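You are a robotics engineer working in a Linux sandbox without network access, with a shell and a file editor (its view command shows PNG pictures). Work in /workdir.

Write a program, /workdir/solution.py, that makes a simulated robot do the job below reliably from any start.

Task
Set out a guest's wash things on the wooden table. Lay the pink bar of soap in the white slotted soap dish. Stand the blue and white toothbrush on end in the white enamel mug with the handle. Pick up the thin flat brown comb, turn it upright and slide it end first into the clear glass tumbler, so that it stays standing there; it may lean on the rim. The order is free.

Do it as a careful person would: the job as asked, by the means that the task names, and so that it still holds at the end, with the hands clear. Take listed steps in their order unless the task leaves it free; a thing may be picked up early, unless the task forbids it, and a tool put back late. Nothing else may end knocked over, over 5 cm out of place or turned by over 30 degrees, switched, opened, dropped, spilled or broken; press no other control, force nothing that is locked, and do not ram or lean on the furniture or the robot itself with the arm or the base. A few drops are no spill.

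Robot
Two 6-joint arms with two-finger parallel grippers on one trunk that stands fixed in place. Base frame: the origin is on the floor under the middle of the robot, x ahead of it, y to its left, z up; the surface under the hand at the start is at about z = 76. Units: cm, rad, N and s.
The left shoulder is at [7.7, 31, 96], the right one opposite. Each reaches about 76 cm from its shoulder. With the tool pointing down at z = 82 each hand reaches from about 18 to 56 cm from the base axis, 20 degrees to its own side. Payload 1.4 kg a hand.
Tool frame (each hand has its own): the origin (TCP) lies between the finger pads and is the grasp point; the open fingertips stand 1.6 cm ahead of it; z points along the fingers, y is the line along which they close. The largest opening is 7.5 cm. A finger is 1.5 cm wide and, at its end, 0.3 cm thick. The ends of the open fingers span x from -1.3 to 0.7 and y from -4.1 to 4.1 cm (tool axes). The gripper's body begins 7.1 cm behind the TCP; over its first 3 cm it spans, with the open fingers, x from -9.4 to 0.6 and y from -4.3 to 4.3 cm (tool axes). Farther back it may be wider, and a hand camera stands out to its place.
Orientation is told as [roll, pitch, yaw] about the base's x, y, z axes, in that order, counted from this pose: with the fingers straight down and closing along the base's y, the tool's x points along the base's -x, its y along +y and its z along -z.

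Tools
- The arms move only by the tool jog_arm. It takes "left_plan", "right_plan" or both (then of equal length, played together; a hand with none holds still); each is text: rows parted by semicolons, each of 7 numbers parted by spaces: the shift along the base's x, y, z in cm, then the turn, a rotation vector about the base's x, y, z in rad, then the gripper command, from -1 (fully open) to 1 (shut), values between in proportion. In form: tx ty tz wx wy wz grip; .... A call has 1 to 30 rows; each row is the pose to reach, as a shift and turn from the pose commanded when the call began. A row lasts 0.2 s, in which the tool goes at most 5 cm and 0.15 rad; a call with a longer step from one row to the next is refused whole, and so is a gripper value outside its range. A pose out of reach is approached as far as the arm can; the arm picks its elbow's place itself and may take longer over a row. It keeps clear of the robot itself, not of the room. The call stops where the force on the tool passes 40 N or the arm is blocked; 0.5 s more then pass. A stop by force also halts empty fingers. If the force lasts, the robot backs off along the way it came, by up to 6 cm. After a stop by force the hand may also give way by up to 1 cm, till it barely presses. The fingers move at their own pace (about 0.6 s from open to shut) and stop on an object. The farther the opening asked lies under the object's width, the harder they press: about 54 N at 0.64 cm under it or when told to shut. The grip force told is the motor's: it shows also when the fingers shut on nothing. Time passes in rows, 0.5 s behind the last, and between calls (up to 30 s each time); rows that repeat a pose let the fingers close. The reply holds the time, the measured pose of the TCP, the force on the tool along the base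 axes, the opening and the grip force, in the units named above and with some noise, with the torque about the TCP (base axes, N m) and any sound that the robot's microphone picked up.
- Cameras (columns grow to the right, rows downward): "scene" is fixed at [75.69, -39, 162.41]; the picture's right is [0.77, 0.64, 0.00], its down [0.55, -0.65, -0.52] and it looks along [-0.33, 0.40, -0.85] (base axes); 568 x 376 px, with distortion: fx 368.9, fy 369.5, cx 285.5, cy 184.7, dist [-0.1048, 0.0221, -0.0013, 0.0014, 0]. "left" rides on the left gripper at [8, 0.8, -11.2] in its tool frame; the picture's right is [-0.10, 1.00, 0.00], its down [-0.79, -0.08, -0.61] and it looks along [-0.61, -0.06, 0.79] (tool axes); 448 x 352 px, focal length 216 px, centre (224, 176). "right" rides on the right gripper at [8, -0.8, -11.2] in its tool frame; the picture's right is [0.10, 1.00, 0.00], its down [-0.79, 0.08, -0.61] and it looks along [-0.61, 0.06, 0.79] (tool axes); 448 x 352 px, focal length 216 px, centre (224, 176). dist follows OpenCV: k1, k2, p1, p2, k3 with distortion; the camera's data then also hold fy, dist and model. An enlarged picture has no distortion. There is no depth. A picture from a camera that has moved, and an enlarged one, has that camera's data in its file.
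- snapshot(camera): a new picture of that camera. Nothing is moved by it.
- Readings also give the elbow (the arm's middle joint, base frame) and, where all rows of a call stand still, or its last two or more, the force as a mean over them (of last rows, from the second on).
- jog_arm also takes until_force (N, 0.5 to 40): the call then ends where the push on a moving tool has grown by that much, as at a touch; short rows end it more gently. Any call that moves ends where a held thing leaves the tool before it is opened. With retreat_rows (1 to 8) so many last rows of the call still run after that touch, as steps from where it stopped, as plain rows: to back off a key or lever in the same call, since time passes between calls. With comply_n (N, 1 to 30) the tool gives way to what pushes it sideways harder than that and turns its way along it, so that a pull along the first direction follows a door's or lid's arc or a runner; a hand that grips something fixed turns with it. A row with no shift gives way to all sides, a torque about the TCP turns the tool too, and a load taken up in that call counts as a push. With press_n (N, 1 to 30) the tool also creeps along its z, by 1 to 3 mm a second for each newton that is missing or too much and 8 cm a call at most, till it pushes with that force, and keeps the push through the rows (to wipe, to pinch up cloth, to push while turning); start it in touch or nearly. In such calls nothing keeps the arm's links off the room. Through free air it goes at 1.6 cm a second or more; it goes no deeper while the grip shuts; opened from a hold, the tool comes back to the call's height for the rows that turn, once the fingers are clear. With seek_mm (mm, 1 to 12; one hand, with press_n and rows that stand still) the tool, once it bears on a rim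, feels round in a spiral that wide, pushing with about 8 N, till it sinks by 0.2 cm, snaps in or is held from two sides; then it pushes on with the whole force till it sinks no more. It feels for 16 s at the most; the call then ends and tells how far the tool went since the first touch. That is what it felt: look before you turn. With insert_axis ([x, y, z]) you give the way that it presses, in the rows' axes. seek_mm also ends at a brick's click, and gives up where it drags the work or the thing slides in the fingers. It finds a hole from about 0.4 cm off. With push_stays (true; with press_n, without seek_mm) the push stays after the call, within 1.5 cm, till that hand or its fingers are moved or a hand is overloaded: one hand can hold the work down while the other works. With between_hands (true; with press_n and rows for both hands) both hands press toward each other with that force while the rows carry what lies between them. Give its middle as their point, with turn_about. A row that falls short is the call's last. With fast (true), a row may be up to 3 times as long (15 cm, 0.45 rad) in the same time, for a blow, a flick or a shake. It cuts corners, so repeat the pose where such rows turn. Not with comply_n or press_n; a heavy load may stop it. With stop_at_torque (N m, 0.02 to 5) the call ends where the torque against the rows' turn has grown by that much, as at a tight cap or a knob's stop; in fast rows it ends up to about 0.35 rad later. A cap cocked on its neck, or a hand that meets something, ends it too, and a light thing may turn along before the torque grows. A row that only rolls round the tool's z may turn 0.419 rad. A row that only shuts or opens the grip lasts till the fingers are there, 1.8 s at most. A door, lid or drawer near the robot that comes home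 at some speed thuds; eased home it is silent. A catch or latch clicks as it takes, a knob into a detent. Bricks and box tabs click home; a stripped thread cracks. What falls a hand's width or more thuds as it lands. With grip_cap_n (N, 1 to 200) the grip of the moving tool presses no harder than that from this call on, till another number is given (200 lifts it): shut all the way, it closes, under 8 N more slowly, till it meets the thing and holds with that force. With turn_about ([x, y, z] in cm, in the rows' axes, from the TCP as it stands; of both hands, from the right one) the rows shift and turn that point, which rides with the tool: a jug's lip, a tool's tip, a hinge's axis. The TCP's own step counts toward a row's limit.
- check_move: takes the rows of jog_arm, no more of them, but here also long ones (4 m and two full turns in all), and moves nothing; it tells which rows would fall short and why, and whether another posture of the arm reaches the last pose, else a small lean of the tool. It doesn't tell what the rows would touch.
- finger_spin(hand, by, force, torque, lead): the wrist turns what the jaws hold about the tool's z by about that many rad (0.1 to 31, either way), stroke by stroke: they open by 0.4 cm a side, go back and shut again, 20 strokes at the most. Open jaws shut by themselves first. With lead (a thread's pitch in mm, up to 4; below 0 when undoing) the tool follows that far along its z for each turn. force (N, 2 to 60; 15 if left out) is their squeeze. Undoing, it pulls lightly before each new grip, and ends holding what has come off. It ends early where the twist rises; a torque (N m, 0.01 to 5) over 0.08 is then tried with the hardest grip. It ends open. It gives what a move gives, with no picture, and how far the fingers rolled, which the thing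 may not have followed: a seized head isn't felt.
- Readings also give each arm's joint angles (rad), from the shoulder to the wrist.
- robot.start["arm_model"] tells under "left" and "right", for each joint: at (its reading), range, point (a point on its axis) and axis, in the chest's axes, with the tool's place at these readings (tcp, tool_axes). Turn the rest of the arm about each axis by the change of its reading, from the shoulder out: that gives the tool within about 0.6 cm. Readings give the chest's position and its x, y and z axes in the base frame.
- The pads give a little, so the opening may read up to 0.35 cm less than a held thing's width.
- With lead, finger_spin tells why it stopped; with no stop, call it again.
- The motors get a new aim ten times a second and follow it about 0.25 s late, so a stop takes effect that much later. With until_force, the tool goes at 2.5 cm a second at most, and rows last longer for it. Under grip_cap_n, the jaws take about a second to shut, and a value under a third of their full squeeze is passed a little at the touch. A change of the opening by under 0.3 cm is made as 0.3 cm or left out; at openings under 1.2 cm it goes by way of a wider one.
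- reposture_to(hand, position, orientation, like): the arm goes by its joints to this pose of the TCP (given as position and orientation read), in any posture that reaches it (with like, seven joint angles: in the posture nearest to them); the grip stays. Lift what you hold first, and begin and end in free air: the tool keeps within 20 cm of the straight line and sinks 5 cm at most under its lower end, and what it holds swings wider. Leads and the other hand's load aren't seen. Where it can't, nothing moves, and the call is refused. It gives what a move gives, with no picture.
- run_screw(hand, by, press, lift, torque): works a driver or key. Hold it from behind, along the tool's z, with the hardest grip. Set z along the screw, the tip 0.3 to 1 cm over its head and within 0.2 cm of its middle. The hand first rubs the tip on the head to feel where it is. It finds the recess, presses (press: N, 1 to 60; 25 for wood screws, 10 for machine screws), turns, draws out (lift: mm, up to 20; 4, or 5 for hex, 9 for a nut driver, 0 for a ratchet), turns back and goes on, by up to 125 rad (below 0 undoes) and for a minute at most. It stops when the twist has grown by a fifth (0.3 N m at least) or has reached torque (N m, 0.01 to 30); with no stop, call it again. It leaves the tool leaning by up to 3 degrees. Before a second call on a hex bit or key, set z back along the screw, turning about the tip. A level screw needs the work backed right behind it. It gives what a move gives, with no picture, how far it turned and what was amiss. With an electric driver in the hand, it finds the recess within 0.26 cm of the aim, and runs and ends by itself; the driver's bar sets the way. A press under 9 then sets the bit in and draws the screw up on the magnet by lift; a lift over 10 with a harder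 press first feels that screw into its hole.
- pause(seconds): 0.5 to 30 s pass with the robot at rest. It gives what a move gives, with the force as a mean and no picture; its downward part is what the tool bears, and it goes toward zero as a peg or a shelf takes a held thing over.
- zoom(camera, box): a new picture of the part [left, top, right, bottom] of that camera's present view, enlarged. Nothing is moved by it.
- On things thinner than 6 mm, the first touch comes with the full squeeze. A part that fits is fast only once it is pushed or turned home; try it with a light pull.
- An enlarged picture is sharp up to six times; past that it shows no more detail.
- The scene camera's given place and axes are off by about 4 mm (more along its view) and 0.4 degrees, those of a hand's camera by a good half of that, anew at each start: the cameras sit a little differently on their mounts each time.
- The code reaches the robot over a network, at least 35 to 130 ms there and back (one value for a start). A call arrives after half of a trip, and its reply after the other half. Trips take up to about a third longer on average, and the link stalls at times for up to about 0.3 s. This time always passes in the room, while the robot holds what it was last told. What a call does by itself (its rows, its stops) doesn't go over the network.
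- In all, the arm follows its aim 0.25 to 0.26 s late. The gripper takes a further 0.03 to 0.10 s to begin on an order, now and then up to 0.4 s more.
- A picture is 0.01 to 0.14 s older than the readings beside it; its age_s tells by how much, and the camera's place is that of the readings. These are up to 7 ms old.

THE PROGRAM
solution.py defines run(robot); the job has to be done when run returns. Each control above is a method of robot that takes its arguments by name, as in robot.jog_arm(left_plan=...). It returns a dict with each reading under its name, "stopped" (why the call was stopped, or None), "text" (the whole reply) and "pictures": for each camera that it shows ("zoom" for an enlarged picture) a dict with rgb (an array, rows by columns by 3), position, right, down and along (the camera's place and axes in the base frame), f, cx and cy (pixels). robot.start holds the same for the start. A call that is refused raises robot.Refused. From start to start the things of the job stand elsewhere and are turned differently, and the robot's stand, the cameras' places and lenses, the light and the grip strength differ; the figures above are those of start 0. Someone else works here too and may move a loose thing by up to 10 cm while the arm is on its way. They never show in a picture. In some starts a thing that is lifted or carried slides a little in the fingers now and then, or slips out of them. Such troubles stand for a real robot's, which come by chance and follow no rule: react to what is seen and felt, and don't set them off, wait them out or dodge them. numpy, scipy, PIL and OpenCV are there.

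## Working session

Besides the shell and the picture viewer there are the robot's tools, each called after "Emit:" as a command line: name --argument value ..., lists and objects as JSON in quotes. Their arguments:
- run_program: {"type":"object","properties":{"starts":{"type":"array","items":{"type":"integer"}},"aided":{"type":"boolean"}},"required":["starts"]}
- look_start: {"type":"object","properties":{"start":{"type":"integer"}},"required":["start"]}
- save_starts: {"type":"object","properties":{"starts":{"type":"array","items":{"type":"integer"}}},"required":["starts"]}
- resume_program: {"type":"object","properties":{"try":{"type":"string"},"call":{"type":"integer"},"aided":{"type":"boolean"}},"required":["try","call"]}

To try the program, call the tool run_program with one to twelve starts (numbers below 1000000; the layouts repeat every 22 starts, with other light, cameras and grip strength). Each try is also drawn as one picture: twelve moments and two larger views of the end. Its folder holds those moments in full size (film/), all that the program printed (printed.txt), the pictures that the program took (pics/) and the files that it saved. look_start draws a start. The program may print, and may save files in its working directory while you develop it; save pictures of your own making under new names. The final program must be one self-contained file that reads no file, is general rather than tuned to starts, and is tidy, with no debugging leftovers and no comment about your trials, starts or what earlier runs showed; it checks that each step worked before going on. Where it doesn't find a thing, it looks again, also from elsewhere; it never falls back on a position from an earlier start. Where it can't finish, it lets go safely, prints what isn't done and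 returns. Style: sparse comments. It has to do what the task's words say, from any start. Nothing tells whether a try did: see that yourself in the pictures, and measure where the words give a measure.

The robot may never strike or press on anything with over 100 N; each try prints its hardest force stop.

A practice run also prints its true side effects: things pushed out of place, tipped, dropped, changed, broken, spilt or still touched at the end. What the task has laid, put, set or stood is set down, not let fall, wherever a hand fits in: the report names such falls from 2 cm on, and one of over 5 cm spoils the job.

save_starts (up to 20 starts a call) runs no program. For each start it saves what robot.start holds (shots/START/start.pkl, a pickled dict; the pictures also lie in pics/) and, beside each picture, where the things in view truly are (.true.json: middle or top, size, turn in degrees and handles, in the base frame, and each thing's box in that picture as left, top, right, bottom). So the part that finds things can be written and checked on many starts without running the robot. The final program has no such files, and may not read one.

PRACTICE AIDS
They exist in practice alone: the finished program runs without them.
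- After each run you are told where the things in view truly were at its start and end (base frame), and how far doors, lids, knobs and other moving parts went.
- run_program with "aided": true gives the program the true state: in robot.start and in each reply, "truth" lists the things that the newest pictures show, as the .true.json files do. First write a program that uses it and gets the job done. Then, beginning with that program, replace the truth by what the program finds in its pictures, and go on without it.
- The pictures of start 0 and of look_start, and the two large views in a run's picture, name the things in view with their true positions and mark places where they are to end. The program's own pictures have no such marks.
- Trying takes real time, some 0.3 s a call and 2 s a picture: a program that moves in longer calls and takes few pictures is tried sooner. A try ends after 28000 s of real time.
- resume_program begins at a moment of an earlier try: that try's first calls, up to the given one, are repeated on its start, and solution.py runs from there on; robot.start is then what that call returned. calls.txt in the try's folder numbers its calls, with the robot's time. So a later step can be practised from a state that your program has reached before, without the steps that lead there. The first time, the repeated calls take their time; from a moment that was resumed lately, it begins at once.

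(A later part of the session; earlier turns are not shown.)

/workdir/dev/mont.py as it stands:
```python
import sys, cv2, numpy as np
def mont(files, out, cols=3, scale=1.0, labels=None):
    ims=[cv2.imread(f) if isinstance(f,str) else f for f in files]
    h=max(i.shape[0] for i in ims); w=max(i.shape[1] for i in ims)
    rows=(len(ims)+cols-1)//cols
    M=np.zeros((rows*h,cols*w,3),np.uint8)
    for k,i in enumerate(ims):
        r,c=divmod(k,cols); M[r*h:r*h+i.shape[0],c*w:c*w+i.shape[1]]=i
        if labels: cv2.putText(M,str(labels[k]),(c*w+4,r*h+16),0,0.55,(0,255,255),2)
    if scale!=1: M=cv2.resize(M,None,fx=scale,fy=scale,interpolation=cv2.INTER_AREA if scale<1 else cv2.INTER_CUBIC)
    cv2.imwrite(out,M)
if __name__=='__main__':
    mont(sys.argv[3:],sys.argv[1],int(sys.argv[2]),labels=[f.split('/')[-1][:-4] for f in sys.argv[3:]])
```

```bash
cd /workdir && cat src/e_arm.py src/f_plan.py src/g_eyes.py dev/hook.py dev/lg.sh dev/ed.py dev/show.py
```

```text
# ---------------------------------------------------------------- moving the arms

PARK = np.array([-1.45, -0.15, 1.85, 1.2, np.pi / 2, 0.0])
JOINT_COST = np.array([1.0, 1.0, 0.8, 0.5, 0.5, 0.3])
ROW_LIMIT = 30


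class Arm:
    def __init__(self, rig, name):
        self.rig, self.name, self.side = rig, name, SIDES[name]
        self.calibration = Calibration(self.side)
        self.aim, self.opening = self.read(), min(self.gap, FULL_GAP)
        self.load = None  # name and pose in the tool frame of the thing that is held

    def read(self):
        position, angles = (self.rig.reading[f"{self.name}_{key}"] for key in ("position", "orientation"))
        return pose(position, Rotation.from_euler("xyz", angles).as_matrix()) @ DOWN

    @property
    def q(self):
        return solve(self.side, self.read())[0]

    @property
    def tool(self):
        return self.calibration.tool(self.q)

    @property
    def gap(self):
        return self.rig.reading[self.name + "_finger_gap"]

    def balls(self, q, gap, load=None):
        """Centres and radii in the map: first the links, then the hand, then the load."""
        tool, links, link_radii = chain(self.side, q + self.calibration.offsets)
        hand, hand_radii = hand_balls(gap)
        centres, radii = [links, apply(tool, hand)], [link_radii, hand_radii]
        if load:
            points, radius = BALLS[load[0]]
            centres.append(apply(tool @ load[1], points))
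            radii.append(np.full(len(points), radius))
        return apply(self.calibration.frame, np.concatenate(centres, -2)), np.concatenate(radii)

    def clearance(self, q, gap, load=None, touch=()):
        """Free space round each ball of the arm and its load; fingertips and load may meet what is in touch."""
        centres, radii = self.balls(q, gap, load)
        world, bulky = self.rig.world, np.flatnonzero(radii[:HAND_END] > 1.0)
        skip = load[:1] if load else ()
        free = world.distance(centres, (*skip, *touch))
        for name in {"table", *world.things} & set(touch):
            free[..., bulky] = np.minimum(free[..., bulky], world.distance_to(name, centres[..., bulky, :]) + 0.5)
        for where, size in (PLATFORM, MAST):
            free = np.minimum(free, box_distance(centres, self.calibration.frame @ where, size))
        other = self.rig.other(self)
        theirs, their_radii = other.balls(other.q, other.gap, other.load)
        some = np.r_[:LINK_BALLS, LINK_BALLS:HAND_END - 4:5, HAND_END - 4, HAND_END:len(theirs):2]
        free = np.minimum(free, ball_distance(centres, theirs[some], their_radii[some] + 1.5))
        free[..., 13:] = np.minimum(free[..., 13:], ball_distance(centres[..., 13:, :], centres[..., :6, :], radii[:6]))
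        free[..., LINK_BALLS:] = np.minimum(free[..., LINK_BALLS:], ball_distance(
            centres[..., LINK_BALLS:, :], centres[..., 6:11, :], radii[6:11]))
        free[..., :2] = np.inf
        return free - radii

    def route(self, goal, margin=2.5):
        """Joint angles that lead to the goal through free space, or None."""
        def clearance(q):
            return self.clearance(q, max(self.gap, self.opening), self.load)

        start = self.q
        needed = np.minimum(margin, clearance(np.array([start, goal])).min(0) - 0.15)
        random = np.random.default_rng(0)
        for count, spread in ((0, 0.0), (120, 0.3), (250, 0.7)):
            vias = start + random.random((count, 1)) * (goal - start)
            vias += random.normal(size=(count, 6)) * random.uniform(0.3, 1.2, (count, 1)) * spread
            vias = vias[solve(self.side, chain(self.side, vias)[0])[1] > 0.05] if count else vias
            vias = vias[((vias > JOINT_LOW) & (vias < JOINT_HIGH)).all(1)]
            nodes = np.vstack([start, goal, vias[(clearance(vias) > needed).all(1)] if count else vias])
            costs, tested = norm((nodes[:, None] - nodes) * JOINT_COST) + 0.05, {}
            while len(tested) < 400:
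                before = csgraph.dijkstra(costs, indices=1, return_predecessors=True)[1]
                if before[0] < 0:
                    break
                legs = [(0, before[0])]
                while legs[-1][1] != 1:
                    legs.append((legs[-1][1], before[legs[-1][1]]))
                for i, j in legs:
                    if (i, j) not in tested:
                        tested[i, j] = np.linspace(nodes[i], nodes[j], int(costs[i, j] / 0.02) + 3)[1:]
                        if (clearance(tested[i, j]) < needed).any():
                            costs[i, j] = costs[j, i] = np.inf
                            break
                else:
                    return np.concatenate([tested[leg] for leg in legs])
        return None

    def send(self, poses, **options):
        """One call of jog_arm through poses as the motors read them; tells whether it ran through."""
        rows = np.c_[difference(np.asarray(poses), self.aim), np.full(len(poses), 1 - 2 * self.opening / FULL_GAP)]
        plan = ";".join(" ".join(f"{value:.4f}" for value in row) for row in rows)
        reply = self.rig.call("jog_arm", **{self.name + "_plan": plan}, **options)
        went = not reply["stopped"] and "out of reach" not in reply["text"]
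        self.aim = poses[-1] if went else self.read()
        return went

    def follow(self, path, step, **options):
        """Run along dense joint angles, by about step cm a row, with a soft start and stop."""
        poses = np.concatenate([[self.aim], chain(self.side, path)[0]])
        moves = difference(poses[1:], poses[:-1])
        way = np.r_[0, np.cumsum(np.maximum(norm(moves[:, :3]) / step, norm(moves[:, 3:]) / min(0.045 * step, 0.135)) + 1e-6)]
        rows = []
        for at in np.r_[np.linspace(0.4, way[-1] - 0.4, int(way[-1]) + 2) if way[-1] > 1 else [], way[-1]]:
            k = min(np.searchsorted(way, at, "right") - 1, len(moves) - 1)
            rows.append(displaced(poses[k], moves[k] * (at - way[k]) / (way[k + 1] - way[k])))
        for first in range(0, len(rows), ROW_LIMIT):
            if not self.send(rows[first:first + ROW_LIMIT], **options):
                raise Stopped(f"the {self.name} arm was stopped: {self.rig.reading['stopped'] or 'out of reach'}")

    def travel(self, goal):
        path = self.route(goal)
        path = self.route(goal, 1.0) if path is None else path
        if path is None:
            raise Trouble(f"there is no free way for the {self.name} arm")
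        self.follow(path, 2.8 if self.load else 4.2)

    def line(self, *targets, step=1.5, **options):
        """Move the tool straight through the targets."""
        corners = [self.tool, *targets]
        poses = np.concatenate([between(a, b, int(norm(difference(a, b)) / 0.5) + 1) for a, b in zip(corners, corners[1:])])
        path, room = self.calibration.joints(poses)
        if room.min() < -0.02:
            raise Trouble(f"the {self.name} arm does not reach there")
        self.follow(path, step, **options)

    def settle(self, target, within=0.12, rounds=4):
        """Make up for friction and sag until the readings show the target."""
        wanted = chain(self.side, self.calibration.joints(target)[0])[0]
        for _ in range(rounds):
            error = np.clip(difference(wanted, self.read()), -np.repeat([1.5, 0.06], 3), np.repeat([1.5, 0.06], 3))
            if norm(error[:3]) < within and norm(error[3:]) < 0.07 * within:
                break
            if not self.send([displaced(self.aim, error)] * 2):
                break

    def rest(self):
        self.send([self.aim])

    def set_fingers(self, opening, **options):
        self.opening = float(np.clip(opening, 0.0, FULL_GAP))
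        self.send([self.aim] * 3, **options)


class Rig:
    def __init__(self, robot):
        self.robot, self.reading, self.world = robot, robot.start, World()
        self.arms = [Arm(self, name) for name in SIDES]
        self.overview = View(robot.start["pictures"]["scene"])

    def other(self, arm):
        return self.arms[arm is self.arms[0]]

    def call(self, tool, **arguments):
        try:
            reply = getattr(self.robot, tool)(**arguments)
        except self.robot.Refused as refusal:
            raise Trouble(f"{tool} was refused: {refusal}") from refusal
        if "left_position" in reply:
            self.reading = reply
        return reply


# ---------------------------------------------------------------- choosing grips and ways to set down

OPENINGS = {"soap": 7.5, "toothbrush": 4.0, "comb": 6.8}
RELEASES = {"soap": 6.7, "toothbrush": 4.0, "comb": 6.0}
TILTS = {"toothbrush": (5.0, 22.0), "comb": (7.0, 18.0)}
PLAY = {"toothbrush": 3.25, "comb": 2.8}
APPROACH = 7.0
HALF_TURN = turn("z", np.pi)

# The thing is taken in the pose `frame`, with the tool at `grip` in that frame, and set down at `rest`.
Way = namedtuple("Way", "cost arm frame grip rest home")


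def raised(t, height):
    return shift(z=height) @ t


def grips(name):
    """Tool poses in the thing's frame and their costs. A long thing is to stand on its -x end."""
    leans = np.radians([-32, -24, -16, -8, 0, 8, 16, 24, 32, 39, 45])
    alongs = {"soap": [0, -1, 1], "toothbrush": [2.2, 3.5], "comb": [5.2, 6.5]}[name]
    flip, lean, along = grid([0, np.pi], leans, alongs).T
    tool = turn("z", flip) @ turn("y", -lean) @ DOWN
    if name == "soap":
        return shift(along) @ tool @ shift(0.1, 0.0, -0.7), 1.2 * lean ** 2 + 0.7 * abs(along)
    tips = apply(tool, FINGER_TIP)
    tool = shift(along - tips[..., 0].mean(1), 0.0, -SIZES[name][2] / 2 - tips[..., 2].min(1)) @ tool
    return tool, (2.0 if name == "comb" else 0.7) * np.maximum(lean + 0.2, 0) + 0.2 * (along - alongs[0])


def rests(name, home):
    """Poses of a thing in its home and their costs."""
    floor = shift(*home[:2, 3], TABLE + FLOORS[HOMES[name]])
    if name == "soap":
        steps = [0, -0.12, 0.12, -0.24, 0.24]
        flip, skew, nod, roll = grid([0, np.pi], steps, steps, steps + [-0.36, 0.36]).T
        turned = pose(rotation=home[:3, :3]) @ turn("z", flip + skew) @ turn("y", nod) @ turn("x", roll)
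        height = SOAP[2] / 2 + 2.8 * abs(nod) + 1.4 * abs(roll)
        return floor @ shift(z=height) @ turned, sum(3 * abs(a) + 12 * a ** 2 for a in (skew, 1.3 * nod, roll))
    heading, tilt, aside = grid(np.arange(36) * np.pi / 18, np.radians(TILTS[name]), [0, -0.15, 0.15]).T
    upright = turn("x", aside * (0.6 if name == "comb" else 1.0)) @ turn("y", tilt - np.pi / 2)
    poses = floor @ turn("z", heading) @ shift(PLAY[name] - 7.8 * np.tan(tilt), 0, 0.15) @ upright @ shift(SIZES[name][0] / 2)
    return poses, 1.5 * (tilt > tilt.min()) + 7 * abs(aside)


def descent(world, name, home, rest):
    """Poses of a thing on its way down to rest: waiting above, ready to enter and entered."""
    if not home:
        return [raised(rest, height) for height in (APPROACH, 3.0, 1.5)]
    rim = SIZES[home][2] - FLOORS[home]
    if name != "soap":
        foot = (rest @ shift(-SIZES[name][0] / 2))[..., :3, 3]
        rest = pose((world.things[home][:3, 3] - foot) * [1, 1, 0]) @ rest
    return [raised(rest, rim + height) for height in (2.5, 1.2, -1.0)]


def withdrawn(name, home, tool):
    return raised(tool @ shift(z=-6.0), 1.0) if home and name != "soap" else raised(tool, 5.0)


def reach_cost(arm, series):
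    """Joints along each series of tool poses, and a cost that grows toward the limits."""
    q, room = arm.calibration.joints(np.stack(series, -3))
    return q, np.where(room.min(-1) > 0.04, 0.1 / np.maximum(room.min(-1), 0.04), np.inf)


def crowding(arm, q, gap, load=None, touch=()):
    free = arm.clearance(q, gap, load, touch).min((-2, -1))
    return np.where(free > 0.2, 1.5 / np.maximum(free + 0.3, 0.5) ** 1.5, np.inf)


def pick_options(arm, name):
    """Grips on a thing where it lies: its frames, the grips, their costs and the joints above them."""
    where = arm.rig.world.things[name]
    holds, costs = grips(name)
    frames = np.repeat([where, where @ HALF_TURN][:1 + (name == "comb")], len(holds), 0)
    holds, costs = np.resize(holds, frames.shape), np.resize(costs, len(frames))
    q, cost = reach_cost(arm, [raised(frames @ holds, height) for height in (APPROACH, 3.0, 0.0)])
    costs = costs + cost + crowding(arm, q, OPENINGS[name], touch=("table", name))
    usable = np.isfinite(costs)
    return frames[usable], holds[usable], costs[usable] + 0.1 * norm((q[usable, 0] - arm.q) * JOINT_COST), q[usable, 0]


def held_options(arm):
    return {arm: (np.eye(4)[None], inverse(arm.load[1])[None], np.zeros(1), arm.q[None])}


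def ways(arm, name, picks, places, home):
    """The cheapest workable pairs of a grip and a place to set down, best first."""
    (frames, holds, pick_costs, starts), (poses, place_costs), world = picks, places, arm.rig.world
    i, j = np.indices((len(holds), len(poses))).reshape(2, -1)
    if len(i):
        near = np.isfinite(reach_cost(arm, [poses[j] @ holds[i]])[1])
        i, j = i[near], j[near]
    if not len(i):
        return []
    series = [where[j] @ holds[i] for where in (*descent(world, name, home, poses)[::2], poses)]
    q, cost = reach_cost(arm, [*series, withdrawn(name, home, series[-1])])
    cost += pick_costs[i] + place_costs[j] + 0.35 * norm((q[:, 0] - starts[i]) * JOINT_COST)
    order, found = np.argsort(cost)[:np.isfinite(cost).sum()], []
    for part in (order[k:k + 150] for k in range(0, min(len(order), 3000), 150)):
        if found and cost[part[0]] + 0.4 > found[0].cost:
            break
        touch = ("table", home) if home else ("table",)
        total = cost[part] + crowding(arm, q[part, :3], RELEASES[name], (name, inverse(holds[i[part]])[:, None]), touch)
        total += 0.3 * crowding(arm, q[part, 3:], RELEASES[name], touch=(name,))
        if home and name != "soap":
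            mouth = apply(world.things[home], grid([-3, 3], [-3, 3], [4.5, 9]))
            total += 0.8 * blocked(arm.rig.overview.camera[:3, 3], mouth, *arm.balls(q[part, 0], RELEASES[name]))
        found += [Way(c, arm, frames[i[k]], holds[i[k]], poses[j[k]], home) for c, k in zip(total, part) if c < np.inf]
        found.sort(key=lambda way: way.cost)
    return found


def ways_home(name, picks):
    found = [way for arm, options in picks.items()
             for way in ways(arm, name, options, rests(name, arm.rig.world.things[HOMES[name]]), HOMES[name])]
    return sorted(found, key=lambda way: way.cost)


def free_spots(world, name, near):
    """Poses in which a thing would lie on the bare table with room round it, and their costs."""
    places = grid(np.arange(28, 56, 4.5), np.arange(-32, 33, 4.5), np.arange(12) * np.pi / 6)
    poses = resting(name, places.T)
    points = apply(poses, BALLS[name][0])
    room = world.distance(points, ("table", name)).min(1)
    inland = ndimage.binary_erosion(world.top, iterations=3)[tuple((points[..., :2] - world.area.low).astype(int).T)]
    usable = (room > 4.5) & inland.all(0)
    return poses[usable], (6 / np.maximum(room, 1) + 0.02 * norm(places[:, :2] - near[:2, 3]))[usable]


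def way_round(rig, name, picks):
    """The best way to lay a thing somewhere else from where it can be taken home, or None."""
    world, best = rig.world, None
    before = world.things.get(name)
    poses, costs = free_spots(world, name, before if before is not None else next(iter(picks)).tool)
    for heading in np.unique(poses[:, :2, 0].round(2), axis=0):
        alike = norm(poses[:, :2, 0] - heading) < 0.1
        for side in (poses[:, 1, 3] > 10, poses[:, 1, 3] < -10, abs(poses[:, 1, 3]) <= 10):
            places = poses[alike & side], costs[alike & side]
            first = [way for arm, options in picks.items() for way in ways(arm, name, options, places, None)[:1]]
            first = min(first, key=lambda way: way.cost, default=None)
            if first is None or (best and 0.5 * first.cost + 1.5 > best.cost):
                continue
            world.things[name] = first.rest
            then = ways_home(name, {arm: pick_options(arm, name) for arm in rig.arms})
            if then and (best is None or 0.5 * first.cost + then[0].cost < best.cost):
                best = first._replace(cost=0.5 * first.cost + then[0].cost)
    world.things.pop(name, None)
    if before is not None:
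        world.things[name] = before
    return best


def plan(rig, name, picks):
    """Ways to take a thing home or, where that is much easier, to lay it elsewhere first."""
    direct = ways_home(name, picks)
    if direct and direct[0].cost < 5.0:
        return direct
    indirect = way_round(rig, name, picks)
    if indirect and (not direct or indirect.cost + 1.5 < direct[0].cost):
        return [indirect] + direct
    return direct


# ---------------------------------------------------------------- looking

SIGHT = np.array([-0.34, 0.0, 0.94])
HAND_CAMERA = np.array([8.0, 0.0, -11.2])


def surroundings(where, radius, height):
    return grid([-radius, radius], [-radius, radius], [0, height]) + [*where[:2, 3], TABLE]


class Eyes:
    def __init__(self, rig):
        self.rig, self.overview = rig, rig.overview
        self.grain, self.gains = None, dict.fromkeys(["scene", *SIDES])

    def view(self, picture, camera=None):
        view = View(picture)
        view.camera = view.camera if camera is None else camera
        for arm in self.rig.arms:
            view.hide(*arm.balls(arm.q, arm.gap))
        return view

    def bare(self, view):
        """A copy of a view without the things that could be taken for wood."""
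        view, things = copy.copy(view), self.rig.world.things
        if "comb" in things:
            view.hide(apply(things["comb"], BALLS["comb"][0]), np.full(len(BALLS["comb"][0]), 1.3))
        if "tumbler" in things:
            view.hide(apply(things["tumbler"], grid([0], [0], [-3, 0, 3])), np.full(3, 4.4))
        for arm in self.rig.arms:
            if arm.load:
                points = apply(arm.tool @ arm.load[1], BALLS[arm.load[0]][0])
                view.hide(points, np.full(len(points), BALLS[arm.load[0]][1] + 0.6))
        return view

    def zoom(self, low, size):
        low = np.clip(low, 0, self.overview.size - size)
        box = [int(value) for value in (*low, *(low + size))]
        return self.view(self.rig.call("zoom", camera="scene", box=box)["pictures"]["zoom"])

    def whole_table(self):
        overview = self.overview
        marks = overview.project(grid(np.linspace(12, 84, 20), np.linspace(-55, 50, 20), [TABLE]))[0]
        size = overview.size * min(0.11 * overview.focal[0] / norm(overview.camera[:3, 3] - [45, 0, TABLE]), 1.0)
        low, high = np.clip([marks.min(0), marks.max(0)], 0, overview.size)
        steps = [np.linspace(a, b - s, max(int(np.ceil((b - a - s) / (0.9 * s))), 0) + 1) for a, b, s in zip(low, high, size)]
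        look = Look([self.zoom(corner, size) for corner in grid(*steps)
                     if ((marks > corner) & (marks < corner + size)).all(1).sum() > 3], self.gains["scene"])
        self.gains["scene"] = look.gains
        return look

    def scene(self, points):
        marks = self.overview.project(points)[0]
        size = self.overview.size * np.clip((np.ptp(marks, axis=0) / self.overview.size).max(), 1 / 6, 0.6)
        return Look([self.zoom((marks.min(0) + marks.max(0) - size) / 2, size)], self.gains["scene"])

    def hand(self, arm):
        """A picture from a hand, placed by the wood grain where possible, which also calibrates the arm."""
        picture, calibration = self.rig.call("snapshot", camera=arm.name)["pictures"][arm.name], arm.calibration
        seat = inverse(arm.read()) @ View(picture).camera
        view = self.view(picture, arm.tool @ calibration.mount @ seat)
        camera = self.grain.register(self.bare(view), 5 if len(calibration.samples) > 1 else 11)
        error = np.full(6, np.inf) if camera is None else difference(camera, view.camera)
        placed = (norm(error[:3]) < 1.5 and norm(error[3:]) < 0.06) if len(calibration.samples) > 2 else camera is not None
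        if placed:
            calibration.add(arm.q, camera @ inverse(seat))
            view.camera, self.gains[arm.name] = camera, Look([view]).gains
        return Look([view], self.gains[arm.name]) if placed or len(calibration.samples) > 2 else None

    def watch(self, point, arms, slope=0.0):
        """Bring a free hand's camera to bear on a point, at about slope rad off the vertical; gives the look."""
        yaw, lean, distance = grid(np.arange(24) * np.pi / 12, np.radians([-20, -5, 10, 25, 40]), [23, 28, 34, 42]).T
        tools = turn("z", yaw) @ turn("y", -lean) @ DOWN
        eyes = point - distance[:, None] * (tools[:, :3, :3] @ SIGHT)
        tools[:, :3, 3] = eyes - tools[:, :3, :3] @ HAND_CAMERA
        options = []
        for arm in arms:
            other = self.rig.other(arm)
            q, cost = reach_cost(arm, [tools])
            free = arm.clearance(q[:, 0], FULL_GAP).min(-1)
            cost += 1.5 * abs(lean + 0.35 - slope) + 0.04 * distance + 0.3 * norm((q[:, 0] - arm.q) * JOINT_COST)
            cost += 5 * blocked(eyes, point + grid([-3, 3], [-3, 3], [0]), *other.balls(other.q, other.gap))
            options += [(c, arm, joints) for c, joints in zip(np.where(free > 3, cost, np.inf), q[:, 0]) if c < np.inf]
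        for _, arm, joints in sorted(options, key=lambda option: option[0])[:4]:
            if arm.route(joints) is not None:
                arm.travel(joints)
                arm.rest()
                return self.hand(arm)
        return None



# ======== practice hook
import pickle as _pk, time as _tm, traceback as _tb
np.set_printoptions(precision=2, suppress=True, linewidth=200)
_LOG = open('log.txt', 'w'); _SHOTS = []; _N = [0]; _JOB = [None]
def _log(*a):
    print(*a, file=_LOG, flush=True)
def _truth(reply):
    t = reply.get('truth') or []
    t = t.get('things', []) if isinstance(t, dict) else t
    return {x['name']: (x['centre'], x.get('yaw'), x.get('tilt'), x.get('foot_top_z'), x.get('handles')) for x in t if 'centre' in x and x['name'] in ('bar of soap', 'soap dish', 'toothbrush', 'enamel mug', 'comb', 'tumbler')}
_call = Rig.call
def _mycall(self, tool, **kw):
    r = _call(self, tool, **kw); _N[0] += 1
    if tool == 'jog_arm':
        h = 'left' if 'left_plan' in kw else 'right'; a = self.arms[h == 'right']
        rows = kw[h + '_plan'].split(';')
        _log('  #%d t%.1f %s n%d %s d=%s tool=%s F=%s gap %.2f gf %.0f %s %s' % (_N[0], r['time_s'], h[0], len(rows), {k: v for k, v in kw.items() if 'plan' not in k} or '', np.array(rows[-1].split(), float)[:3], a.tool[:3, 3], np.array(r[h + '_contact_force']).round(0), r[h + '_finger_gap'], r[h + '_grip_force'], r['stopped'] or '', {k: v for k, v in r.items() if not k.startswith(('left', 'right', 'chest', 'time', 'stopped', 'text', 'pictures', 'truth'))} or ''))
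        if 'out of reach' in r['text']: _log('   !! ', r['text'][-300:])
    else:
        self._truth = _truth(r)
    return r
Rig.call = _mycall
def _wrap(cls, name, show):
    f = getattr(cls, name) if cls else globals()[name]
    def g(*a, **k):
        t = _tm.process_time(); out = f(*a, **k)
        s = show(out, *a, **k)
        if s: _log('%s %s (%.1fs)' % (name, s, _tm.process_time() - t))
        return out
    setattr(cls, name, g) if cls else globals().__setitem__(name, g)
def _keep(kind, eyes, look):
    if look is None: return 'None'
    rig = eyes.rig
    _SHOTS.append(dict(kind=kind, n=_N[0], gains=look.gains, views=[dict(rgb=v.rgb.astype(np.uint8), clear=v.clear > 0, camera=v.camera, focal=v.focal, centre=v.centre) for v in look.views], things=dict(rig.world.things),
        arms=[dict(tool=a.tool, load=a.load, gap=a.gap, mount=a.calibration.mount) for a in rig.arms], truth=rig._truth))
    return '[%d] #%d %s' % (len(_SHOTS) - 1, _N[0], kind)
_wrap(Eyes, 'hand', lambda o, s, arm: _keep(arm.name, s, o))
_wrap(Eyes, 'scene', lambda o, s, p: _keep('scene', s, o))
_wrap(Eyes, 'whole_table', lambda o, s: _keep('table', s, o))
_wrap(GrainMap, 'register', lambda o, s, v, span: 'FAIL' if o is None else str(difference(o, v.camera) * [1, 1, 1, 57, 57, 57]))
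_wrap(None, 'search', lambda o, name, *a, **k: '%s %.2f %s' % (name, o[0], o[1] * [1, 1, 57.3]))
def _way(w):
    z = w.grip[:3, 2]; flip = w.grip[1, 1] < 0
    return '%.1f %s flip%d lean %.0f along %.1f -> %s %s dn %.0f' % (w.cost, w.arm.name, flip, np.degrees(np.arctan2(z[0] * (-1 if flip else 1), -z[2])), w.grip[0, 3], w.home, w.rest[:3, 3], np.degrees(np.arccos(-(w.rest @ w.grip)[2, 2])))
_wrap(None, 'plan', lambda o, rig, name, *a: '==== %s %s' % (name, _way(o[0]) if o else 'NONE'))
_wrap(Arm, 'settle', lambda o, s, t, *a, **k: str(difference(s.tool, t) * [1, 1, 1, 57, 57, 57]))
_wrap(Arm, 'route', lambda o, s, *a, **k: 'NONE' if o is None else '')
_TN={'soap':'bar of soap','toothbrush':'toothbrush','comb':'comb','dish':'soap dish','mug':'enamel mug','tumbler':'tumbler'}
def _vs(name, P):
    t = _JOB[0].rig._truth.get(_TN[name])
    return 'at %s tilt %.0f | true %s' % (P[:3, 3].round(1), np.degrees(np.arccos(abs(P[2, 2]))), t and (t[0], t[2]))
_wrap(None, 'fit_in_hand', lambda o, name, looks, tool, held: '%s %.2f n%d d=%s %s' % (name, o[0], len([l for l in looks if l]), (difference(shift(z=-1) @ o[1] @ inverse(held) @ shift(z=1), np.eye(4)) * [1, 1, 1, 57, 57, 57]).round(1), _vs(name, tool @ o[1])))
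_wrap(None, 'fit_in_home', lambda o, name, looks, home: '%s %.2f n%d seated %s %s' % (name, o[0], len(looks), seated(name, o[1], home), _vs(name, o[1])))
_wrap(None, 'fit', lambda o, name, looks, a, b, spread, *r: '%s %.2f' % (name, o[0]) if spread[0] in (0.25, 1.2) else '')
_wrap(Eyes, 'watch', lambda o, s, p, *a: '%s %s' % (p, bool(o)))
_init = Job.__init__
def _myinit(self, robot):
    _JOB[0] = self; _init(self, robot)
Job.__init__ = _myinit
_print = print
def print(*a, **k):
    _print(*a, **k)
    if 'file' not in k: _log('PRINT', *a)
_run = run
def run(robot):
    try:
        _run(robot)
    except Exception:
        _log(_tb.format_exc()); raise
    finally:
        _pk.dump(_SHOTS, open('shots.pkl', 'wb'))
#!/bin/bash
# short log of runs
for r in "$@"; do echo "== $r"; grep -E "^(plan|fit|PRINT|watch|route|Traceback|  File|[A-Za-z]*Error)|stopped|!!" $r/log.txt | sed -E 's/ \([0-9.]+s\)$//; s/ +/ /g; s/\[ /[/g' | cut -c1-${W:-170}; done
def edit(p,*pairs):
    p='/workdir/'+p; s=open(p).read()
    for a,b in pairs:
        assert s.count(a)==1,(p,a,s.count(a))
        s=s.replace(a,b)
    open(p,'w').write(s)
def cut(p,a,b=None):
    s=open('/workdir/'+p).read(); i=s.index(a); return s[i:s.index(b,i)] if b else s[i:]
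import sys,pickle,numpy as np,glob,cv2
sys.path.insert(0,'/workdir/dev')
from mont import mont
ims=[];lab=[]
for a in sys.argv[1:]:
    if a.startswith('runs'): S=pickle.load(open(a+'/shots.pkl','rb')); r=a.split('start')[1]; continue
    lo,hi=(a.split('-') if '-' in a[1:] else (a,a))
    for i in range(int(lo),int(hi)+1):
        im=S[i]['views'][0]['rgb'][...,::-1].copy()
        ims.append(cv2.resize(im,(360,238) if im.shape[1]>500 else (360,283),interpolation=cv2.INTER_AREA)); lab.append('%s:%d'%(r,i))
mont(ims,'/workdir/dev/m.png',4,1.0,lab)
```

```bash
cd /workdir && ls runs && W=200 dev/lg.sh runs/013_start16 | head -60; cat dev/t11.py; cat dev/load.py
```

```text
003_start0
004_start0
005_start0
005_start14
005_start20
006_start20
007_start20
008_start1
008_start10
008_start11
008_start12
008_start15
008_start16
008_start17
008_start19
008_start3
008_start6
008_start8
008_start9
009_start0
010_start1
010_start11
010_start15
010_start16
010_start2
010_start3
010_start4
010_start5
011_start11
012_start11
013_start1
013_start10
013_start16
013_start4
== runs/013_start16
plan ==== soap 1.9 left flip1 lean 32 along 0.5 -> dish [53.54 1.84 78.5 ] dn 32
fit_in_hand soap 0.29 n2 d=[0.6 -0.1 -0.3 0.5 -0.2 1.1] at [53.1 2.4 82.3] tilt 0 | true ([53.2, 2.3, 82.3], 1)
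fit_in_home soap 0.60 n2 seated True at [53.4 1.9 78.7] tilt 6 | true ([53.7, 1.6, 78.4], 0)
plan ==== toothbrush 2.6 right flip1 lean -16 along 1.8 -> None [28. -32. 76.6] dn 16
fit_in_hand toothbrush 0.46 n2 d=[-0.2 0.1 0. -0.3 -1. -0.9] at [27.7 -31.6 83.3] tilt 2 | true ([28.0, -31.5, 83.6], 1)
watch [52.37 -18.12 84. ] True
fit_in_home toothbrush 0.10 n2 seated True at [52.5 -14.9 83.2] tilt 49 | true ([28.4, -31.9, 76.8], 0)
watch [52.38 -18.11 84. ] True
fit_in_home toothbrush 0.07 n3 seated True at [53.9 -15.2 83.6] tilt 49 | true ([28.4, -31.9, 76.8], 0)
plan ==== toothbrush 1.6 right flip0 lean -8 along 2.4 -> mug [54.57 -15.52 86.01] dn 77
fit_in_hand toothbrush 0.22 n2 d=[-0.5 -0.3 0.6 0.9 -32.1 -1. ] at [54.2 -16.6 96.6] tilt 63 | true ([55.2, -15.5, 94.1], 123)
fit_in_home toothbrush 0.12 n2 seated True at [56.9 -15.8 85.8] tilt 85 | true ([59.1, -11.5, 80.6], 150)
watch [52.38 -18.11 84. ] True
fit_in_home toothbrush 0.10 n3 seated True at [49.5 -15.7 85.8] tilt 89 | true ([59.1, -11.5, 80.6], 150)
watch [52.38 -18.11 84. ] True
fit_in_home toothbrush 0.10 n4 seated True at [49.4 -15.9 85.7] tilt 89 | true ([59.1, -11.5, 80.6], 150)
watch [52.37 -18.13 84. ] True
fit_in_home toothbrush 0.12 n2 seated True at [49. -16.3 85.6] tilt 88 | true ([59.1, -11.5, 80.6], 150)
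watch [52.38 -18.12 84. ] True
fit_in_home toothbrush 0.12 n3 seated True at [49.5 -15.8 85.6] tilt 90 | true ([59.1, -11.5, 80.6], 150)
watch [54.54 -15.48 86.02] True
watch [58. -8. 78.] True
plan ==== toothbrush NONE
plan ==== toothbrush NONE
plan ==== toothbrush NONE
PRINT Trouble: there is no way to take the toothbrush to the mug.
watch [52.37 -18.14 84. ] True
fit_in_home toothbrush 0.10 n2 seated True at [49.4 -16. 85.8] tilt 90 | true ([59.1, -11.5, 80.6], 150)
watch [52.38 -18.13 84. ] True
fit_in_home toothbrush 0.09 n3 seated False at [49.3 -16.5 85.6] tilt 81 | true ([59.1, -11.5, 80.6], 150)
watch [64.49 -13.19 76.6 ] True
watch [58. -8. 78.] True
watch [58. -30. 78.] True
watch [42. -8. 78.] True
plan ==== toothbrush NONE
plan ==== toothbrush NONE
plan ==== toothbrush NONE
PRINT Trouble: there is no way to take the toothbrush to the mug.
watch [52.35 -18.12 84. ] True
fit_in_home toothbrush 0.11 n2 seated True at [55.3 -20.8 85.9] tilt 89 | true ([59.1, -11.5, 80.6], 150)
watch [52.36 -18.11 84. ] True
fit_in_home toothbrush 0.12 n3 seated True at [49.5 -15.9 85.6] tilt 89 | true ([59.1, -11.5, 80.6], 150)
watch [63.4 -11.75 76.6 ] True
watch [58. -8. 78.] True
watch [58. -30. 78.] True
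watch [42. -8. 78.] True
plan ==== toothbrush NONE
plan ==== toothbrush NONE
plan ==== toothbrush NONE
PRINT Trouble: there is no way to take the toothbrush to the mug.
watch [52.36 -18.11 84. ] True
fit_in_home toothbrush 0.11 n2 seated True at [51.2 -13. 85.9] tilt 87 | true ([59.1, -11.5, 80.6], 150)
watch [52.37 -18.12 84. ] True
fit_in_home toothbrush 0.12 n3 seated True at [49.6 -15.7 85.7] tilt 89 | true ([59.1, -11.5, 80.6], 150)
watch [63.36 -11.75 76.6 ] True
watch [58. -8. 78.] True
watch [58. -30. 78.] True
watch [42. -8. 78.] True
plan ==== toothbrush NONE
exec(open('/workdir/dev/load.py').read())
class R: pass
def fake(s):
    r=R(); r.start=dict(pickle.load(open(f'/workdir/shots/{s}/start.pkl','rb')))
    for h in SIDES:
        t=chain(SIDES[h],PARK)[0]; r.start[h+'_position']=t[:3,3]; r.start[h+'_orientation']=Rotation.from_matrix((t@DOWN)[:3,:3]).as_euler('xyz')
    g=Rig(r); g.world.heights*=0; T=truth(s)
    for n in T: g.world.things[n]=resting(n,T[n])
    g.world.update(); return g
def describe(name,hold):
    z=hold[:3,2]; flip=hold[1,1]<0
    return 'flip%d lean%4.0f roll%3.0f'%(flip,np.degrees(np.arctan2(z[0]*(-1 if flip else 1),-z[2])),np.degrees(np.arcsin(z[1])))
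if __name__=='__main__':
  for s in (map(int,sys.argv[1:]) if sys.argv[1:] else range(22)):
    g=fake(s); o='%2d'%s; g.world.top=g.world.area.points(0)[...,0]>22
    for n in HOMES:
      for k in range(2):
        t0=time.time(); w=plan(g,n,{a:pick_options(a,n) for a in g.arms})
        if not w: o+=' | %-45s'%(n+' NONE'); break
        w=w[0]
        o+=' | %.1f %s %s dn%3.0f %.1fs'%(w.cost,w.arm.name[0],describe(n,w.grip)[:14],np.degrees(np.arccos(-(w.rest@w.grip)[2,2])),time.time()-t0)
        if n=='soap': o+=' t%2.0f'%np.degrees(np.arccos(w.rest[2,2]))
        g.world.things[n]=w.rest
        if w.home: break
        o+=' RELAY %s'%w.rest[:2,3]
    print(o)
import sys,glob,pickle,time,os
sys.path.insert(0,'/workdir/dev')
exec(''.join(open(f).read() for f in sorted(glob.glob('/workdir/src/*.py'))))
from kin import truth as _truth
from mont import mont
np.set_printoptions(precision=2,suppress=True,linewidth=200)
def truth(s):
    T=_truth(s)
    if s%22==15: T['soap dish']={'centre':[67.3,5.5,77.2],'yaw':104}
    out={}
    for k,n in [('soap','bar of soap'),('dish','soap dish'),('toothbrush','toothbrush'),('comb','comb'),('tumbler','tumbler')]:
        out[k]=np.r_[T[n]['centre'][:2],np.radians(T[n]['yaw'])]
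    y=np.radians(T['enamel mug']['yaw']); out['mug']=np.r_[np.array(T['enamel mug']['centre'][:2])-1.5*np.array([np.cos(y),np.sin(y)]),y]
    return out
def rd(r,h):
    return pose(r[h+'_position'],Rotation.from_euler('xyz',r[h+'_orientation']).as_matrix())@DOWN
def hide_robot(v,r,cal):
    for h in SIDES:
        q=solve(SIDES[h],rd(r,h))[0]
        t,c,rad=chain(SIDES[h],q+cal[h].offsets); hc,hr=hand_balls(r[h+'_finger_gap'])
        v.hide(apply(cal[h].frame,np.r_[c,apply(t,hc)]),np.r_[rad,hr])
def survey(run):
    if os.path.exists(run+'/sv.pkl'): 
        o=pickle.load(open(run+'/sv.pkl','rb'))
    else: o=None
    d=pickle.load(open(run+'/data.pkl','rb'))
    cal={h:Calibration(SIDES[h]) for h in SIDES}
    tiles=[View(t) for t in d['tiles']]
    for v in tiles: hide_robot(v,d['parked'],cal)
    hands=[]; cams=[]
    if o is None: M=GrainMap(tiles)
    for k,(h,c,r,p) in enumerate(d['shots']):
        v=View(p); t=rd(r,h); q=solve(SIDES[h],t)[0]; rel=inverse(t)@v.camera
        v.camera=cal[h].tool(q)@cal[h].mount@rel; pred=v.camera
        hide_robot(v,r,cal)
        cam=M.register(v,11 if len(cal[h].samples)<1 else 5) if o is None else o[k]
        cams.append(cam)
        if cam is None: print(run,k,'FAIL'); continue
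        if o is None: print(h[0],difference(cam@inverse(rel),pred@inverse(rel))*[1,1,1,57,57,57],end=' ' if k%4<3 else '\n')
        cal[h].add(q,cam@inverse(rel)); v.camera=cam; hands.append(v)
    pickle.dump(cams,open(run+'/sv.pkl','wb'))
    return tiles,hands,cal
RUNS=[(int(r.split('start')[1]),r) for r in sorted(glob.glob('/workdir/runs/008_*'),key=lambda r:int(r.split('start')[1]))]
```

```bash
cd /workdir && grep -n -A45 "plan ==== comb" runs/013_start16/log.txt | cut -c1-220 | head -120
```

```text
439:plan ==== comb 2.5 left flip0 lean 0 along 5.2 -> tumbler [ 22.29 -15.02  86.03] dn 83 (0.1s)
440-  #253 t493.0 l n25  d=[ 14.13 -50.96 -15.81] tool=[22.19  2.9  84.73] F=[-4.  6.  1.] gap 6.79 gf 0  
441-settle [ 0.03  0.29  0.18 -0.41 -0.05  0.52] (0.0s)
442-register [-0.2  -0.19  0.05 -0.08 -0.63  0.07] (0.2s)
443-hand [80] #254 left (0.3s)
444-search comb 0.49 [12.79  3.49 86.6 ] (0.2s)
445-scene [81] #255 scene (0.0s)
446-search comb 0.70 [21.98  7.8  95.53] (0.2s)
447-  #256 t495.5 l n5  d=[ 0.28  0.12 -5.49] tool=[22.52  2.49 79.37] F=[-2.  1.  2.] gap 6.79 gf 0  
448-  #257 t496.5 l n2  d=[-0.05  0.17 -0.4 ] tool=[22.54  2.81 78.94] F=[-2.  2.  1.] gap 6.79 gf 0  
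449-settle [ 0.06  0.13 -0.01 -0.08  0.    0.65] (0.0s)
450-register [-0.27 -0.29 -0.8   0.6  -2.26 -0.25] (0.2s)
451-hand [82] #258 left (0.4s)
452-search comb 0.49 [22.58  2.35 97.37] (0.2s)
453-scene [83] #259 scene (0.1s)
454-search comb 0.50 [21.88  8.1  94.95] (0.2s)
455-  #260 t498.3 l n1  d=[-0.27 -0.01  0.16] tool=[22.38  3.11 77.97] F=[ 1. -2. -2.] gap 6.79 gf 0  
456-  #261 t499.3 l n2  d=[-0.05 -0.14  0.08] tool=[22.28  3.03 77.97] F=[-0. -1. -2.] gap 6.79 gf 0  
457-settle [-0.05  0.06 -0.08  0.29  0.13 -0.12] (0.0s)
458-  #262 t500.7 l n4  d=[ 0.   0.  -1.1] tool=[22.6   2.66 77.46] F=[ 0. -0.  1.] gap 6.79 gf 0  
459-  #263 t504.1 l n3 {'grip_cap_n': 30} d=[0. 0. 0.] tool=[22.44  2.77 77.38] F=[-1.  0.  1.] gap 0.00 gf 0  
460-PRINT Trouble: the fingers missed the comb.
461-  #264 t504.9 l n1  d=[0. 0. 0.] tool=[22.44  2.77 77.37] F=[1. 1. 2.] gap 0.00 gf 0  
462-  #265 t506.3 l n3  d=[0. 0. 0.] tool=[22.43  2.8  77.38] F=[-0.  1.  2.] gap 2.50 gf 0  
463-  #266 t508.3 l n7  d=[0.28 0.06 6.26] tool=[22.22  3.18 82.8 ] F=[-0.  0. -1.] gap 2.50 gf 0  
464-  #267 t509.1 r n1  d=[0. 0. 0.] tool=[  8.98 -54.11 100.26] F=[ 1. -2.  1.] gap 7.45 gf 0  
465-  #268 t514.5 l n24  d=[-14.32  50.76  16.3 ] tool=[ 7.27 56.62 99.48] F=[ 2.  1. -0.] gap 7.46 gf 0  
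466-scene [84] #269 scene (0.1s)
467-search tumbler 0.41 [ 22.85 -12.15   0.  ] (0.0s)
468-scene [85] #270 scene (0.1s)
469-  #271 t520.2 r n23  d=[12.55 38.49 -5.68] tool=[ 21.9  -16.37  94.9 ] F=[ 2. -0.  1.] gap 7.45 gf 0  
470-  #272 t521.0 r n1  d=[0. 0. 0.] tool=[ 21.9  -16.37  94.9 ] F=[ 2. -0.  1.] gap 7.45 gf 0  
471-register [-0.3  -0.12 -0.14 -0.13 -0.46 -0.08] (0.3s)
472-hand [86] #273 right (0.4s)
473-watch [ 22.85 -12.15  85.2 ] True (0.6s)
474-search tumbler 0.49 [ 22.86 -12.16   0.  ] (0.0s)
475-fit_in_home comb 0.18 n2 seated True at [ 26.3 -13.4  84.5] tilt 55 | true ([22.7, 7.8, 76.2], 0) (1.1s)
476-  #274 t527.9 r n23  d=[-12.55 -38.49   5.68] tool=[  9.16 -53.8  100.19] F=[ 2.  1. -1.] gap 7.45 gf 0  
477-  #275 t531.6 r n15  d=[14.49 41.7  -4.73] tool=[ 23.67 -13.3   95.65] F=[ 1. -1.  2.] gap 7.45 gf 0  
478-  #276 t532.5 r n1  d=[0. 0. 0.] tool=[ 23.66 -13.31  95.65] F=[ 1. -0.  1.] gap 7.45 gf 0  
479-register [-0.27 -0.02  0.14 -0.09 -0.35 -0.04] (0.3s)
480-hand [87] #277 right (0.4s)
481-watch [ 22.86 -12.16  85.2 ] True (0.5s)
482-search tumbler 0.58 [ 22.85 -12.17   0.  ] (0.0s)
483-fit_in_home comb 0.12 n3 seated True at [ 25.4 -10.8  83.9] tilt 50 | true ([22.7, 7.8, 76.2], 0) (1.7s)
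484-  #278 t538.2 r n15  d=[-14.49 -41.7    4.73] tool=[  9.15 -54.01 100.29] F=[ 1.  0. -1.] gap 7.45 gf 0  
--
487:plan ==== comb 2.6 left flip0 lean 0 along 5.2 -> tumbler [ 22.34 -15.03  86.03] dn 83 (0.1s)
488-  #280 t544.2 l n24  d=[ 14.88 -50.88 -15.14] tool=[22.93  2.82 84.69] F=[ 1. -1.  1.] gap 6.86 gf 0  
489-settle [-0.02  0.1   0.14 -0.15 -0.06  0.42] (0.0s)
490-register [ 0.18  0.28  0.51 -0.6   1.    0.12] (0.3s)
491-hand [89] #281 left (0.4s)
492-search comb 0.50 [12.47  1.59 87.1 ] (0.2s)
493-scene [90] #282 scene (0.1s)
494-search comb 0.68 [22.78  7.85 94.54] (0.2s)
495-  #283 t547.0 l n6  d=[ 0.17  0.04 -6.2 ] tool=[23.28  2.43 79.36] F=[0. 1. 2.] gap 6.86 gf 0  
496-  #284 t548.1 l n2  d=[-0.09  0.28 -0.39] tool=[23.14  2.76 78.91] F=[ 0. -0.  2.] gap 6.86 gf 0  
497-settle [-0.05  0.05 -0.04  0.18  0.18  0.01] (0.0s)
498-register [-0.29 -0.29 -0.79  0.68 -2.28  0.23] (0.3s)
499-hand [91] #285 left (0.5s)
500-search comb 0.48 [23.24  2.1  98.19] (0.2s)
501-scene [92] #286 scene (0.1s)
502-search comb 0.50 [22.88  8.21 99.33] (0.2s)
503-  #287 t550.8 l n5  d=[ 0.44 -0.    0.19] tool=[23.61  3.16 78.05] F=[-1.  2.  0.] gap 6.86 gf 0  
504-  #288 t551.8 l n2  d=[ 0.1  -0.04 -0.  ] tool=[23.76  3.18 78.12] F=[-2.  2.  0.] gap 6.86 gf 0  
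505-settle [ 0.04  0.05  0.07 -0.1   0.04  0.01] (0.0s)
506-  #289 t553.2 l n4  d=[ 0.   0.  -1.1] tool=[23.97  2.89 77.36] F=[-1. -1.  2.] gap 6.86 gf 0  
507-  #290 t556.6 l n3 {'grip_cap_n': 30} d=[0. 0. 0.] tool=[23.97  2.88 77.34] F=[ 1. -1.  2.] gap 0.00 gf 25  
508-PRINT Trouble: the fingers missed the comb.
509-  #291 t557.4 l n1  d=[0. 0. 0.] tool=[23.97  2.88 77.34] F=[ 0. -0.  1.] gap 0.00 gf 25  
510-  #292 t558.8 l n3  d=[0. 0. 0.] tool=[23.96  2.88 77.35] F=[ 1. -1.  1.] gap 2.50 gf 0  
511-  #293 t560.8 l n7  d=[ 0.28 -0.11  6.31] tool=[23.76  3.08 82.82] F=[ 0. -1. -2.] gap 2.50 gf 0  
512-  #294 t561.6 r n1  d=[0. 0. 0.] tool=[  9.07 -54.08 100.35] F=[ 1.  0. -1.] gap 7.45 gf 0  
513-  #295 t567.1 l n24  d=[-15.77  50.71  16.34] tool=[ 7.2  56.62 99.57] F=[ 1. -0. -2.] gap 7.50 gf 0  
514-scene [93] #296 scene (0.1s)
515-search tumbler 0.42 [ 22.79 -12.18   0.  ] (0.0s)
516-scene [94] #297 scene (0.1s)
517-  #298 t573.0 r n23  d=[12.54 38.51 -5.75] tool=[ 21.66 -16.45  94.76] F=[ 0. -1. -1.] gap 7.45 gf 0  
518-  #299 t573.8 r n1  d=[0. 0. 0.] tool=[ 21.66 -16.44  94.75] F=[ 0. -1.  1.] gap 7.45 gf 0  
519-register [-0.26 -0.08 -0.17 -0.08 -0.44 -0.11] (0.3s)
520-hand [95] #300 right (0.4s)
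521-watch [ 22.79 -12.18  85.2 ] True (0.6s)
522-search tumbler 0.49 [ 22.89 -12.12   0.  ] (0.0s)
523-fit_in_home comb 0.17 n2 seated True at [ 25.3 -10.6  83.9] tilt 50 | true ([21.7, 7.8, 76.2], 0) (1.2s)
524-  #301 t580.7 r n23  d=[-12.54 -38.51   5.75] tool=[  9.   -53.89 100.23] F=[ 0.  2. -1.] gap 7.45 gf 0  
525-  #302 t584.5 r n15  d=[14.53 41.74 -4.75] tool=[ 23.75 -12.99  95.78] F=[0. 1. 2.] gap 7.45 gf 0  
526-  #303 t585.3 r n1  d=[0. 0. 0.] tool=[ 23.71 -12.97  95.78] F=[2. 0. 0.] gap 7.45 gf 0  
527-register [-0.25 -0.04  0.16 -0.02 -0.32 -0.02] (0.3s)
528-hand [96] #304 right (0.4s)
529-watch [ 22.89 -12.12  85.2 ] True (0.5s)
530-search tumbler 0.57 [ 22.84 -12.17   0.  ] (0.0s)
531-fit_in_home comb 0.12 n3 seated True at [ 20.3 -11.9  85.9] tilt 85 | true ([21.7, 7.8, 76.2], 0) (1.7s)
532-  #305 t591.1 r n15  d=[-14.53 -41.74   4.75] tool=[  9.16 -53.98 100.32] F=[ 1.  2. -4.] gap 7.45 gf 0  
--
535:plan ==== comb 3.1 left flip0 lean 0 along 5.2 -> tumbler [ 22.33 -15.03  86.03] dn 83 (0.1s)
536-  #307 t597.2 l n25  d=[ 13.48 -50.82 -15.1 ] tool=[21.4   2.97 84.73] F=[-1.  3.  0.] gap 6.90 gf 0  
537-settle [-0.13  0.23  0.18  0.18 -0.11  0.57] (0.0s)
538-register [ 0.12  0.21  0.47 -0.65  0.85 -0.02] (0.2s)
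539-hand [98] #308 left (0.3s)
540-search comb 0.52 [12.5   5.34 89.14] (0.2s)
541-scene [99] #309 scene (0.1s)
542-search comb 0.88 [21.36  7.94 91.15] (0.2s)
543-  #310 t600.0 l n6  d=[-0.12  0.12 -6.16] tool=[21.74  2.41 79.49] F=[-0. -0.  1.] gap 6.90 gf 0  
544-  #311 t600.8 l n2  d=[-0.27  0.38 -0.52] tool=[21.73  2.57 79.25] F=[0. 0. 0.] gap 6.90 gf 0  
545-   !!  r_gap: 7.45
546-right_grip_force: 0.0
547-right_joint angles: [-1.443, -0.145, 0.0, 1.848, 1.203, 1.567, 0.01]
548-right_elbow: [5.79, -28.21, 122.09]
549-left joints allow a turn about the tool's z of: [0.0, -2.618]
550-chest position: [0.01, 0.01, 95.98]
551-chest axes: [[1.0, 0.0, 0.0], [0.0, 1.0, 0.0], [0.0, 0.0, 1.0]]
552-settle [ 0.27 -0.22  0.3  -0.67 -0.37  0.21] (0.0s)
553-register [-0.02  0.11 -0.01 -0.16 -0.07  0.12] (0.3s)
554-hand [100] #312 left (0.4s)
555-search comb 0.60 [20.82  2.4  85.05] (0.2s)
556-scene [101] #313 scene (0.1s)
557-search comb 0.71 [21.31  8.11 90.57] (0.2s)
558-  #314 t602.5 l n4  d=[-0.36  0.34 -1.17] tool=[21.72  2.6  79.23] F=[ 1. -0.  2.] gap 6.89 gf 0  
559-   !!  r_gap: 7.45
560-right_grip_force: 0.1
```

```bash
cd /workdir && python dev/show.py runs/013_start16 80-83 89 91 98 100 && grep -n "#31[01]" runs/013_start16/calls.txt | head; ls runs/013_start16; sed -n 556,600p runs/013_start16/log.txt | cut -c1-200; grep -n "^31[01]" runs/013_start16/calls.txt
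```

```text
calls.txt
film
film.png
log.txt
pics
printed.txt
shots.pkl
solution.py
scene [101] #313 scene (0.1s)
search comb 0.71 [21.31  8.11 90.57] (0.2s)
  #314 t602.5 l n4  d=[-0.36  0.34 -1.17] tool=[21.72  2.6  79.23] F=[ 1. -0.  2.] gap 6.89 gf 0  
   !!  r_gap: 7.45
right_grip_force: 0.1
right_joint angles: [-1.443, -0.145, 0.0, 1.848, 1.203, 1.567, 0.01]
right_elbow: [5.79, -28.21, 122.09]
left joints allow a turn about the tool's z of: [0.0, -2.618]
chest position: [0.01, 0.01, 95.98]
chest axes: [[1.0, 0.0, 0.0], [0.0, 1.0, 0.0], [0.0, 0.0, 1.0]]
PRINT Trouble: the left arm was stopped: out of reach.
  #315 t603.3 l n1  d=[0. 0. 0.] tool=[21.71  2.61 79.23] F=[1. 1. 2.] gap 6.89 gf 0  
  #316 t604.1 l n6  d=[0.02 0.1  5.97] tool=[21.71  2.61 79.23] F=[0. 0. 2.] gap 6.89 gf 0  
   !!  r_gap: 7.45
right_grip_force: 0.2
right_joint angles: [-1.443, -0.145, 0.0, 1.848, 1.203, 1.567, 0.01]
right_elbow: [5.79, -28.21, 122.09]
left joints allow a turn about the tool's z of: [0.0, -2.618]
chest position: [0.01, 0.01, 95.98]
chest axes: [[1.0, 0.0, 0.0], [0.0, 1.0, 0.0], [0.0, 0.0, 1.0]]
  #317 t604.9 r n1  d=[0. 0. 0.] tool=[  9.14 -54.01 100.41] F=[ 0. -0. -3.] gap 7.45 gf 0  
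  #318 t610.6 l n25  d=[-13.61  50.9   20.98] tool=[ 7.04 56.53 99.94] F=[-1.  2. -2.] gap 7.49 gf 0  
scene [102] #319 scene (0.1s)
search tumbler 0.42 [ 22.78 -12.14   0.  ] (0.0s)
scene [103] #320 scene (0.1s)
  #321 t616.3 r n23  d=[12.53 38.56 -5.74] tool=[ 21.69 -16.32  94.77] F=[ 4. -0.  3.] gap 7.45 gf 0  
  #322 t617.1 r n1  d=[0. 0. 0.] tool=[ 21.68 -16.32  94.77] F=[3. 0. 2.] gap 7.45 gf 0  
register [-0.28  0.   -0.16 -0.12 -0.41 -0.11] (0.3s)
hand [104] #323 right (0.4s)
watch [ 22.78 -12.14  85.2 ] True (0.6s)
search tumbler 0.49 [ 22.88 -12.13   0.  ] (0.0s)
fit_in_home comb 0.16 n2 seated True at [ 25.3 -10.6  83.9] tilt 50 | true ([21.7, 7.8, 76.2], 0) (1.1s)
  #324 t624.0 r n23  d=[-12.53 -38.56   5.74] tool=[  9.17 -53.81 100.23] F=[ 0.  2. -2.] gap 7.45 gf 0  
  #325 t627.7 r n15  d=[14.54 41.72 -4.79] tool=[ 23.64 -13.31  95.81] F=[ 2. -1.  3.] gap 7.45 gf 0  
  #326 t628.5 r n1  d=[0. 0. 0.] tool=[ 23.64 -13.31  95.81] F=[ 1. -0.  2.] gap 7.45 gf 0  
register [-0.23 -0.02  0.11 -0.01 -0.35 -0.03] (0.3s)
hand [105] #327 right (0.4s)
watch [ 22.88 -12.13  85.2 ] True (0.5s)
search tumbler 0.57 [ 22.83 -12.14   0.  ] (0.0s)
fit_in_home comb 0.12 n3 seated True at [ 20.3 -11.2  85.9] tilt 86 | true ([21.7, 7.8, 76.2], 0) (1.7s)
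  #328 t634.3 r n15  d=[-14.54 -41.72   4.79] tool=[  9.09 -53.93 100.25] F=[ 1.  2. -3.] gap 7.45 gf 0  
scene [106] #329 scene (0.1s)
search comb 0.99 [21.4   7.91 91.39] (0.2s)
plan ==== comb 3.0 left flip0 lean 0 along 5.2 -> tumbler [ 22.32 -15.    86.03] dn 83 (0.1s)
  #330 t640.4 l n25  d=[ 13.47 -50.71 -15.68] tool=[21.28  3.19 84.29] F=[-3.  6. -0.] gap 6.89 gf 0  
310:310 600.0 s jog_arm
311:311 600.8 s jog_arm
```

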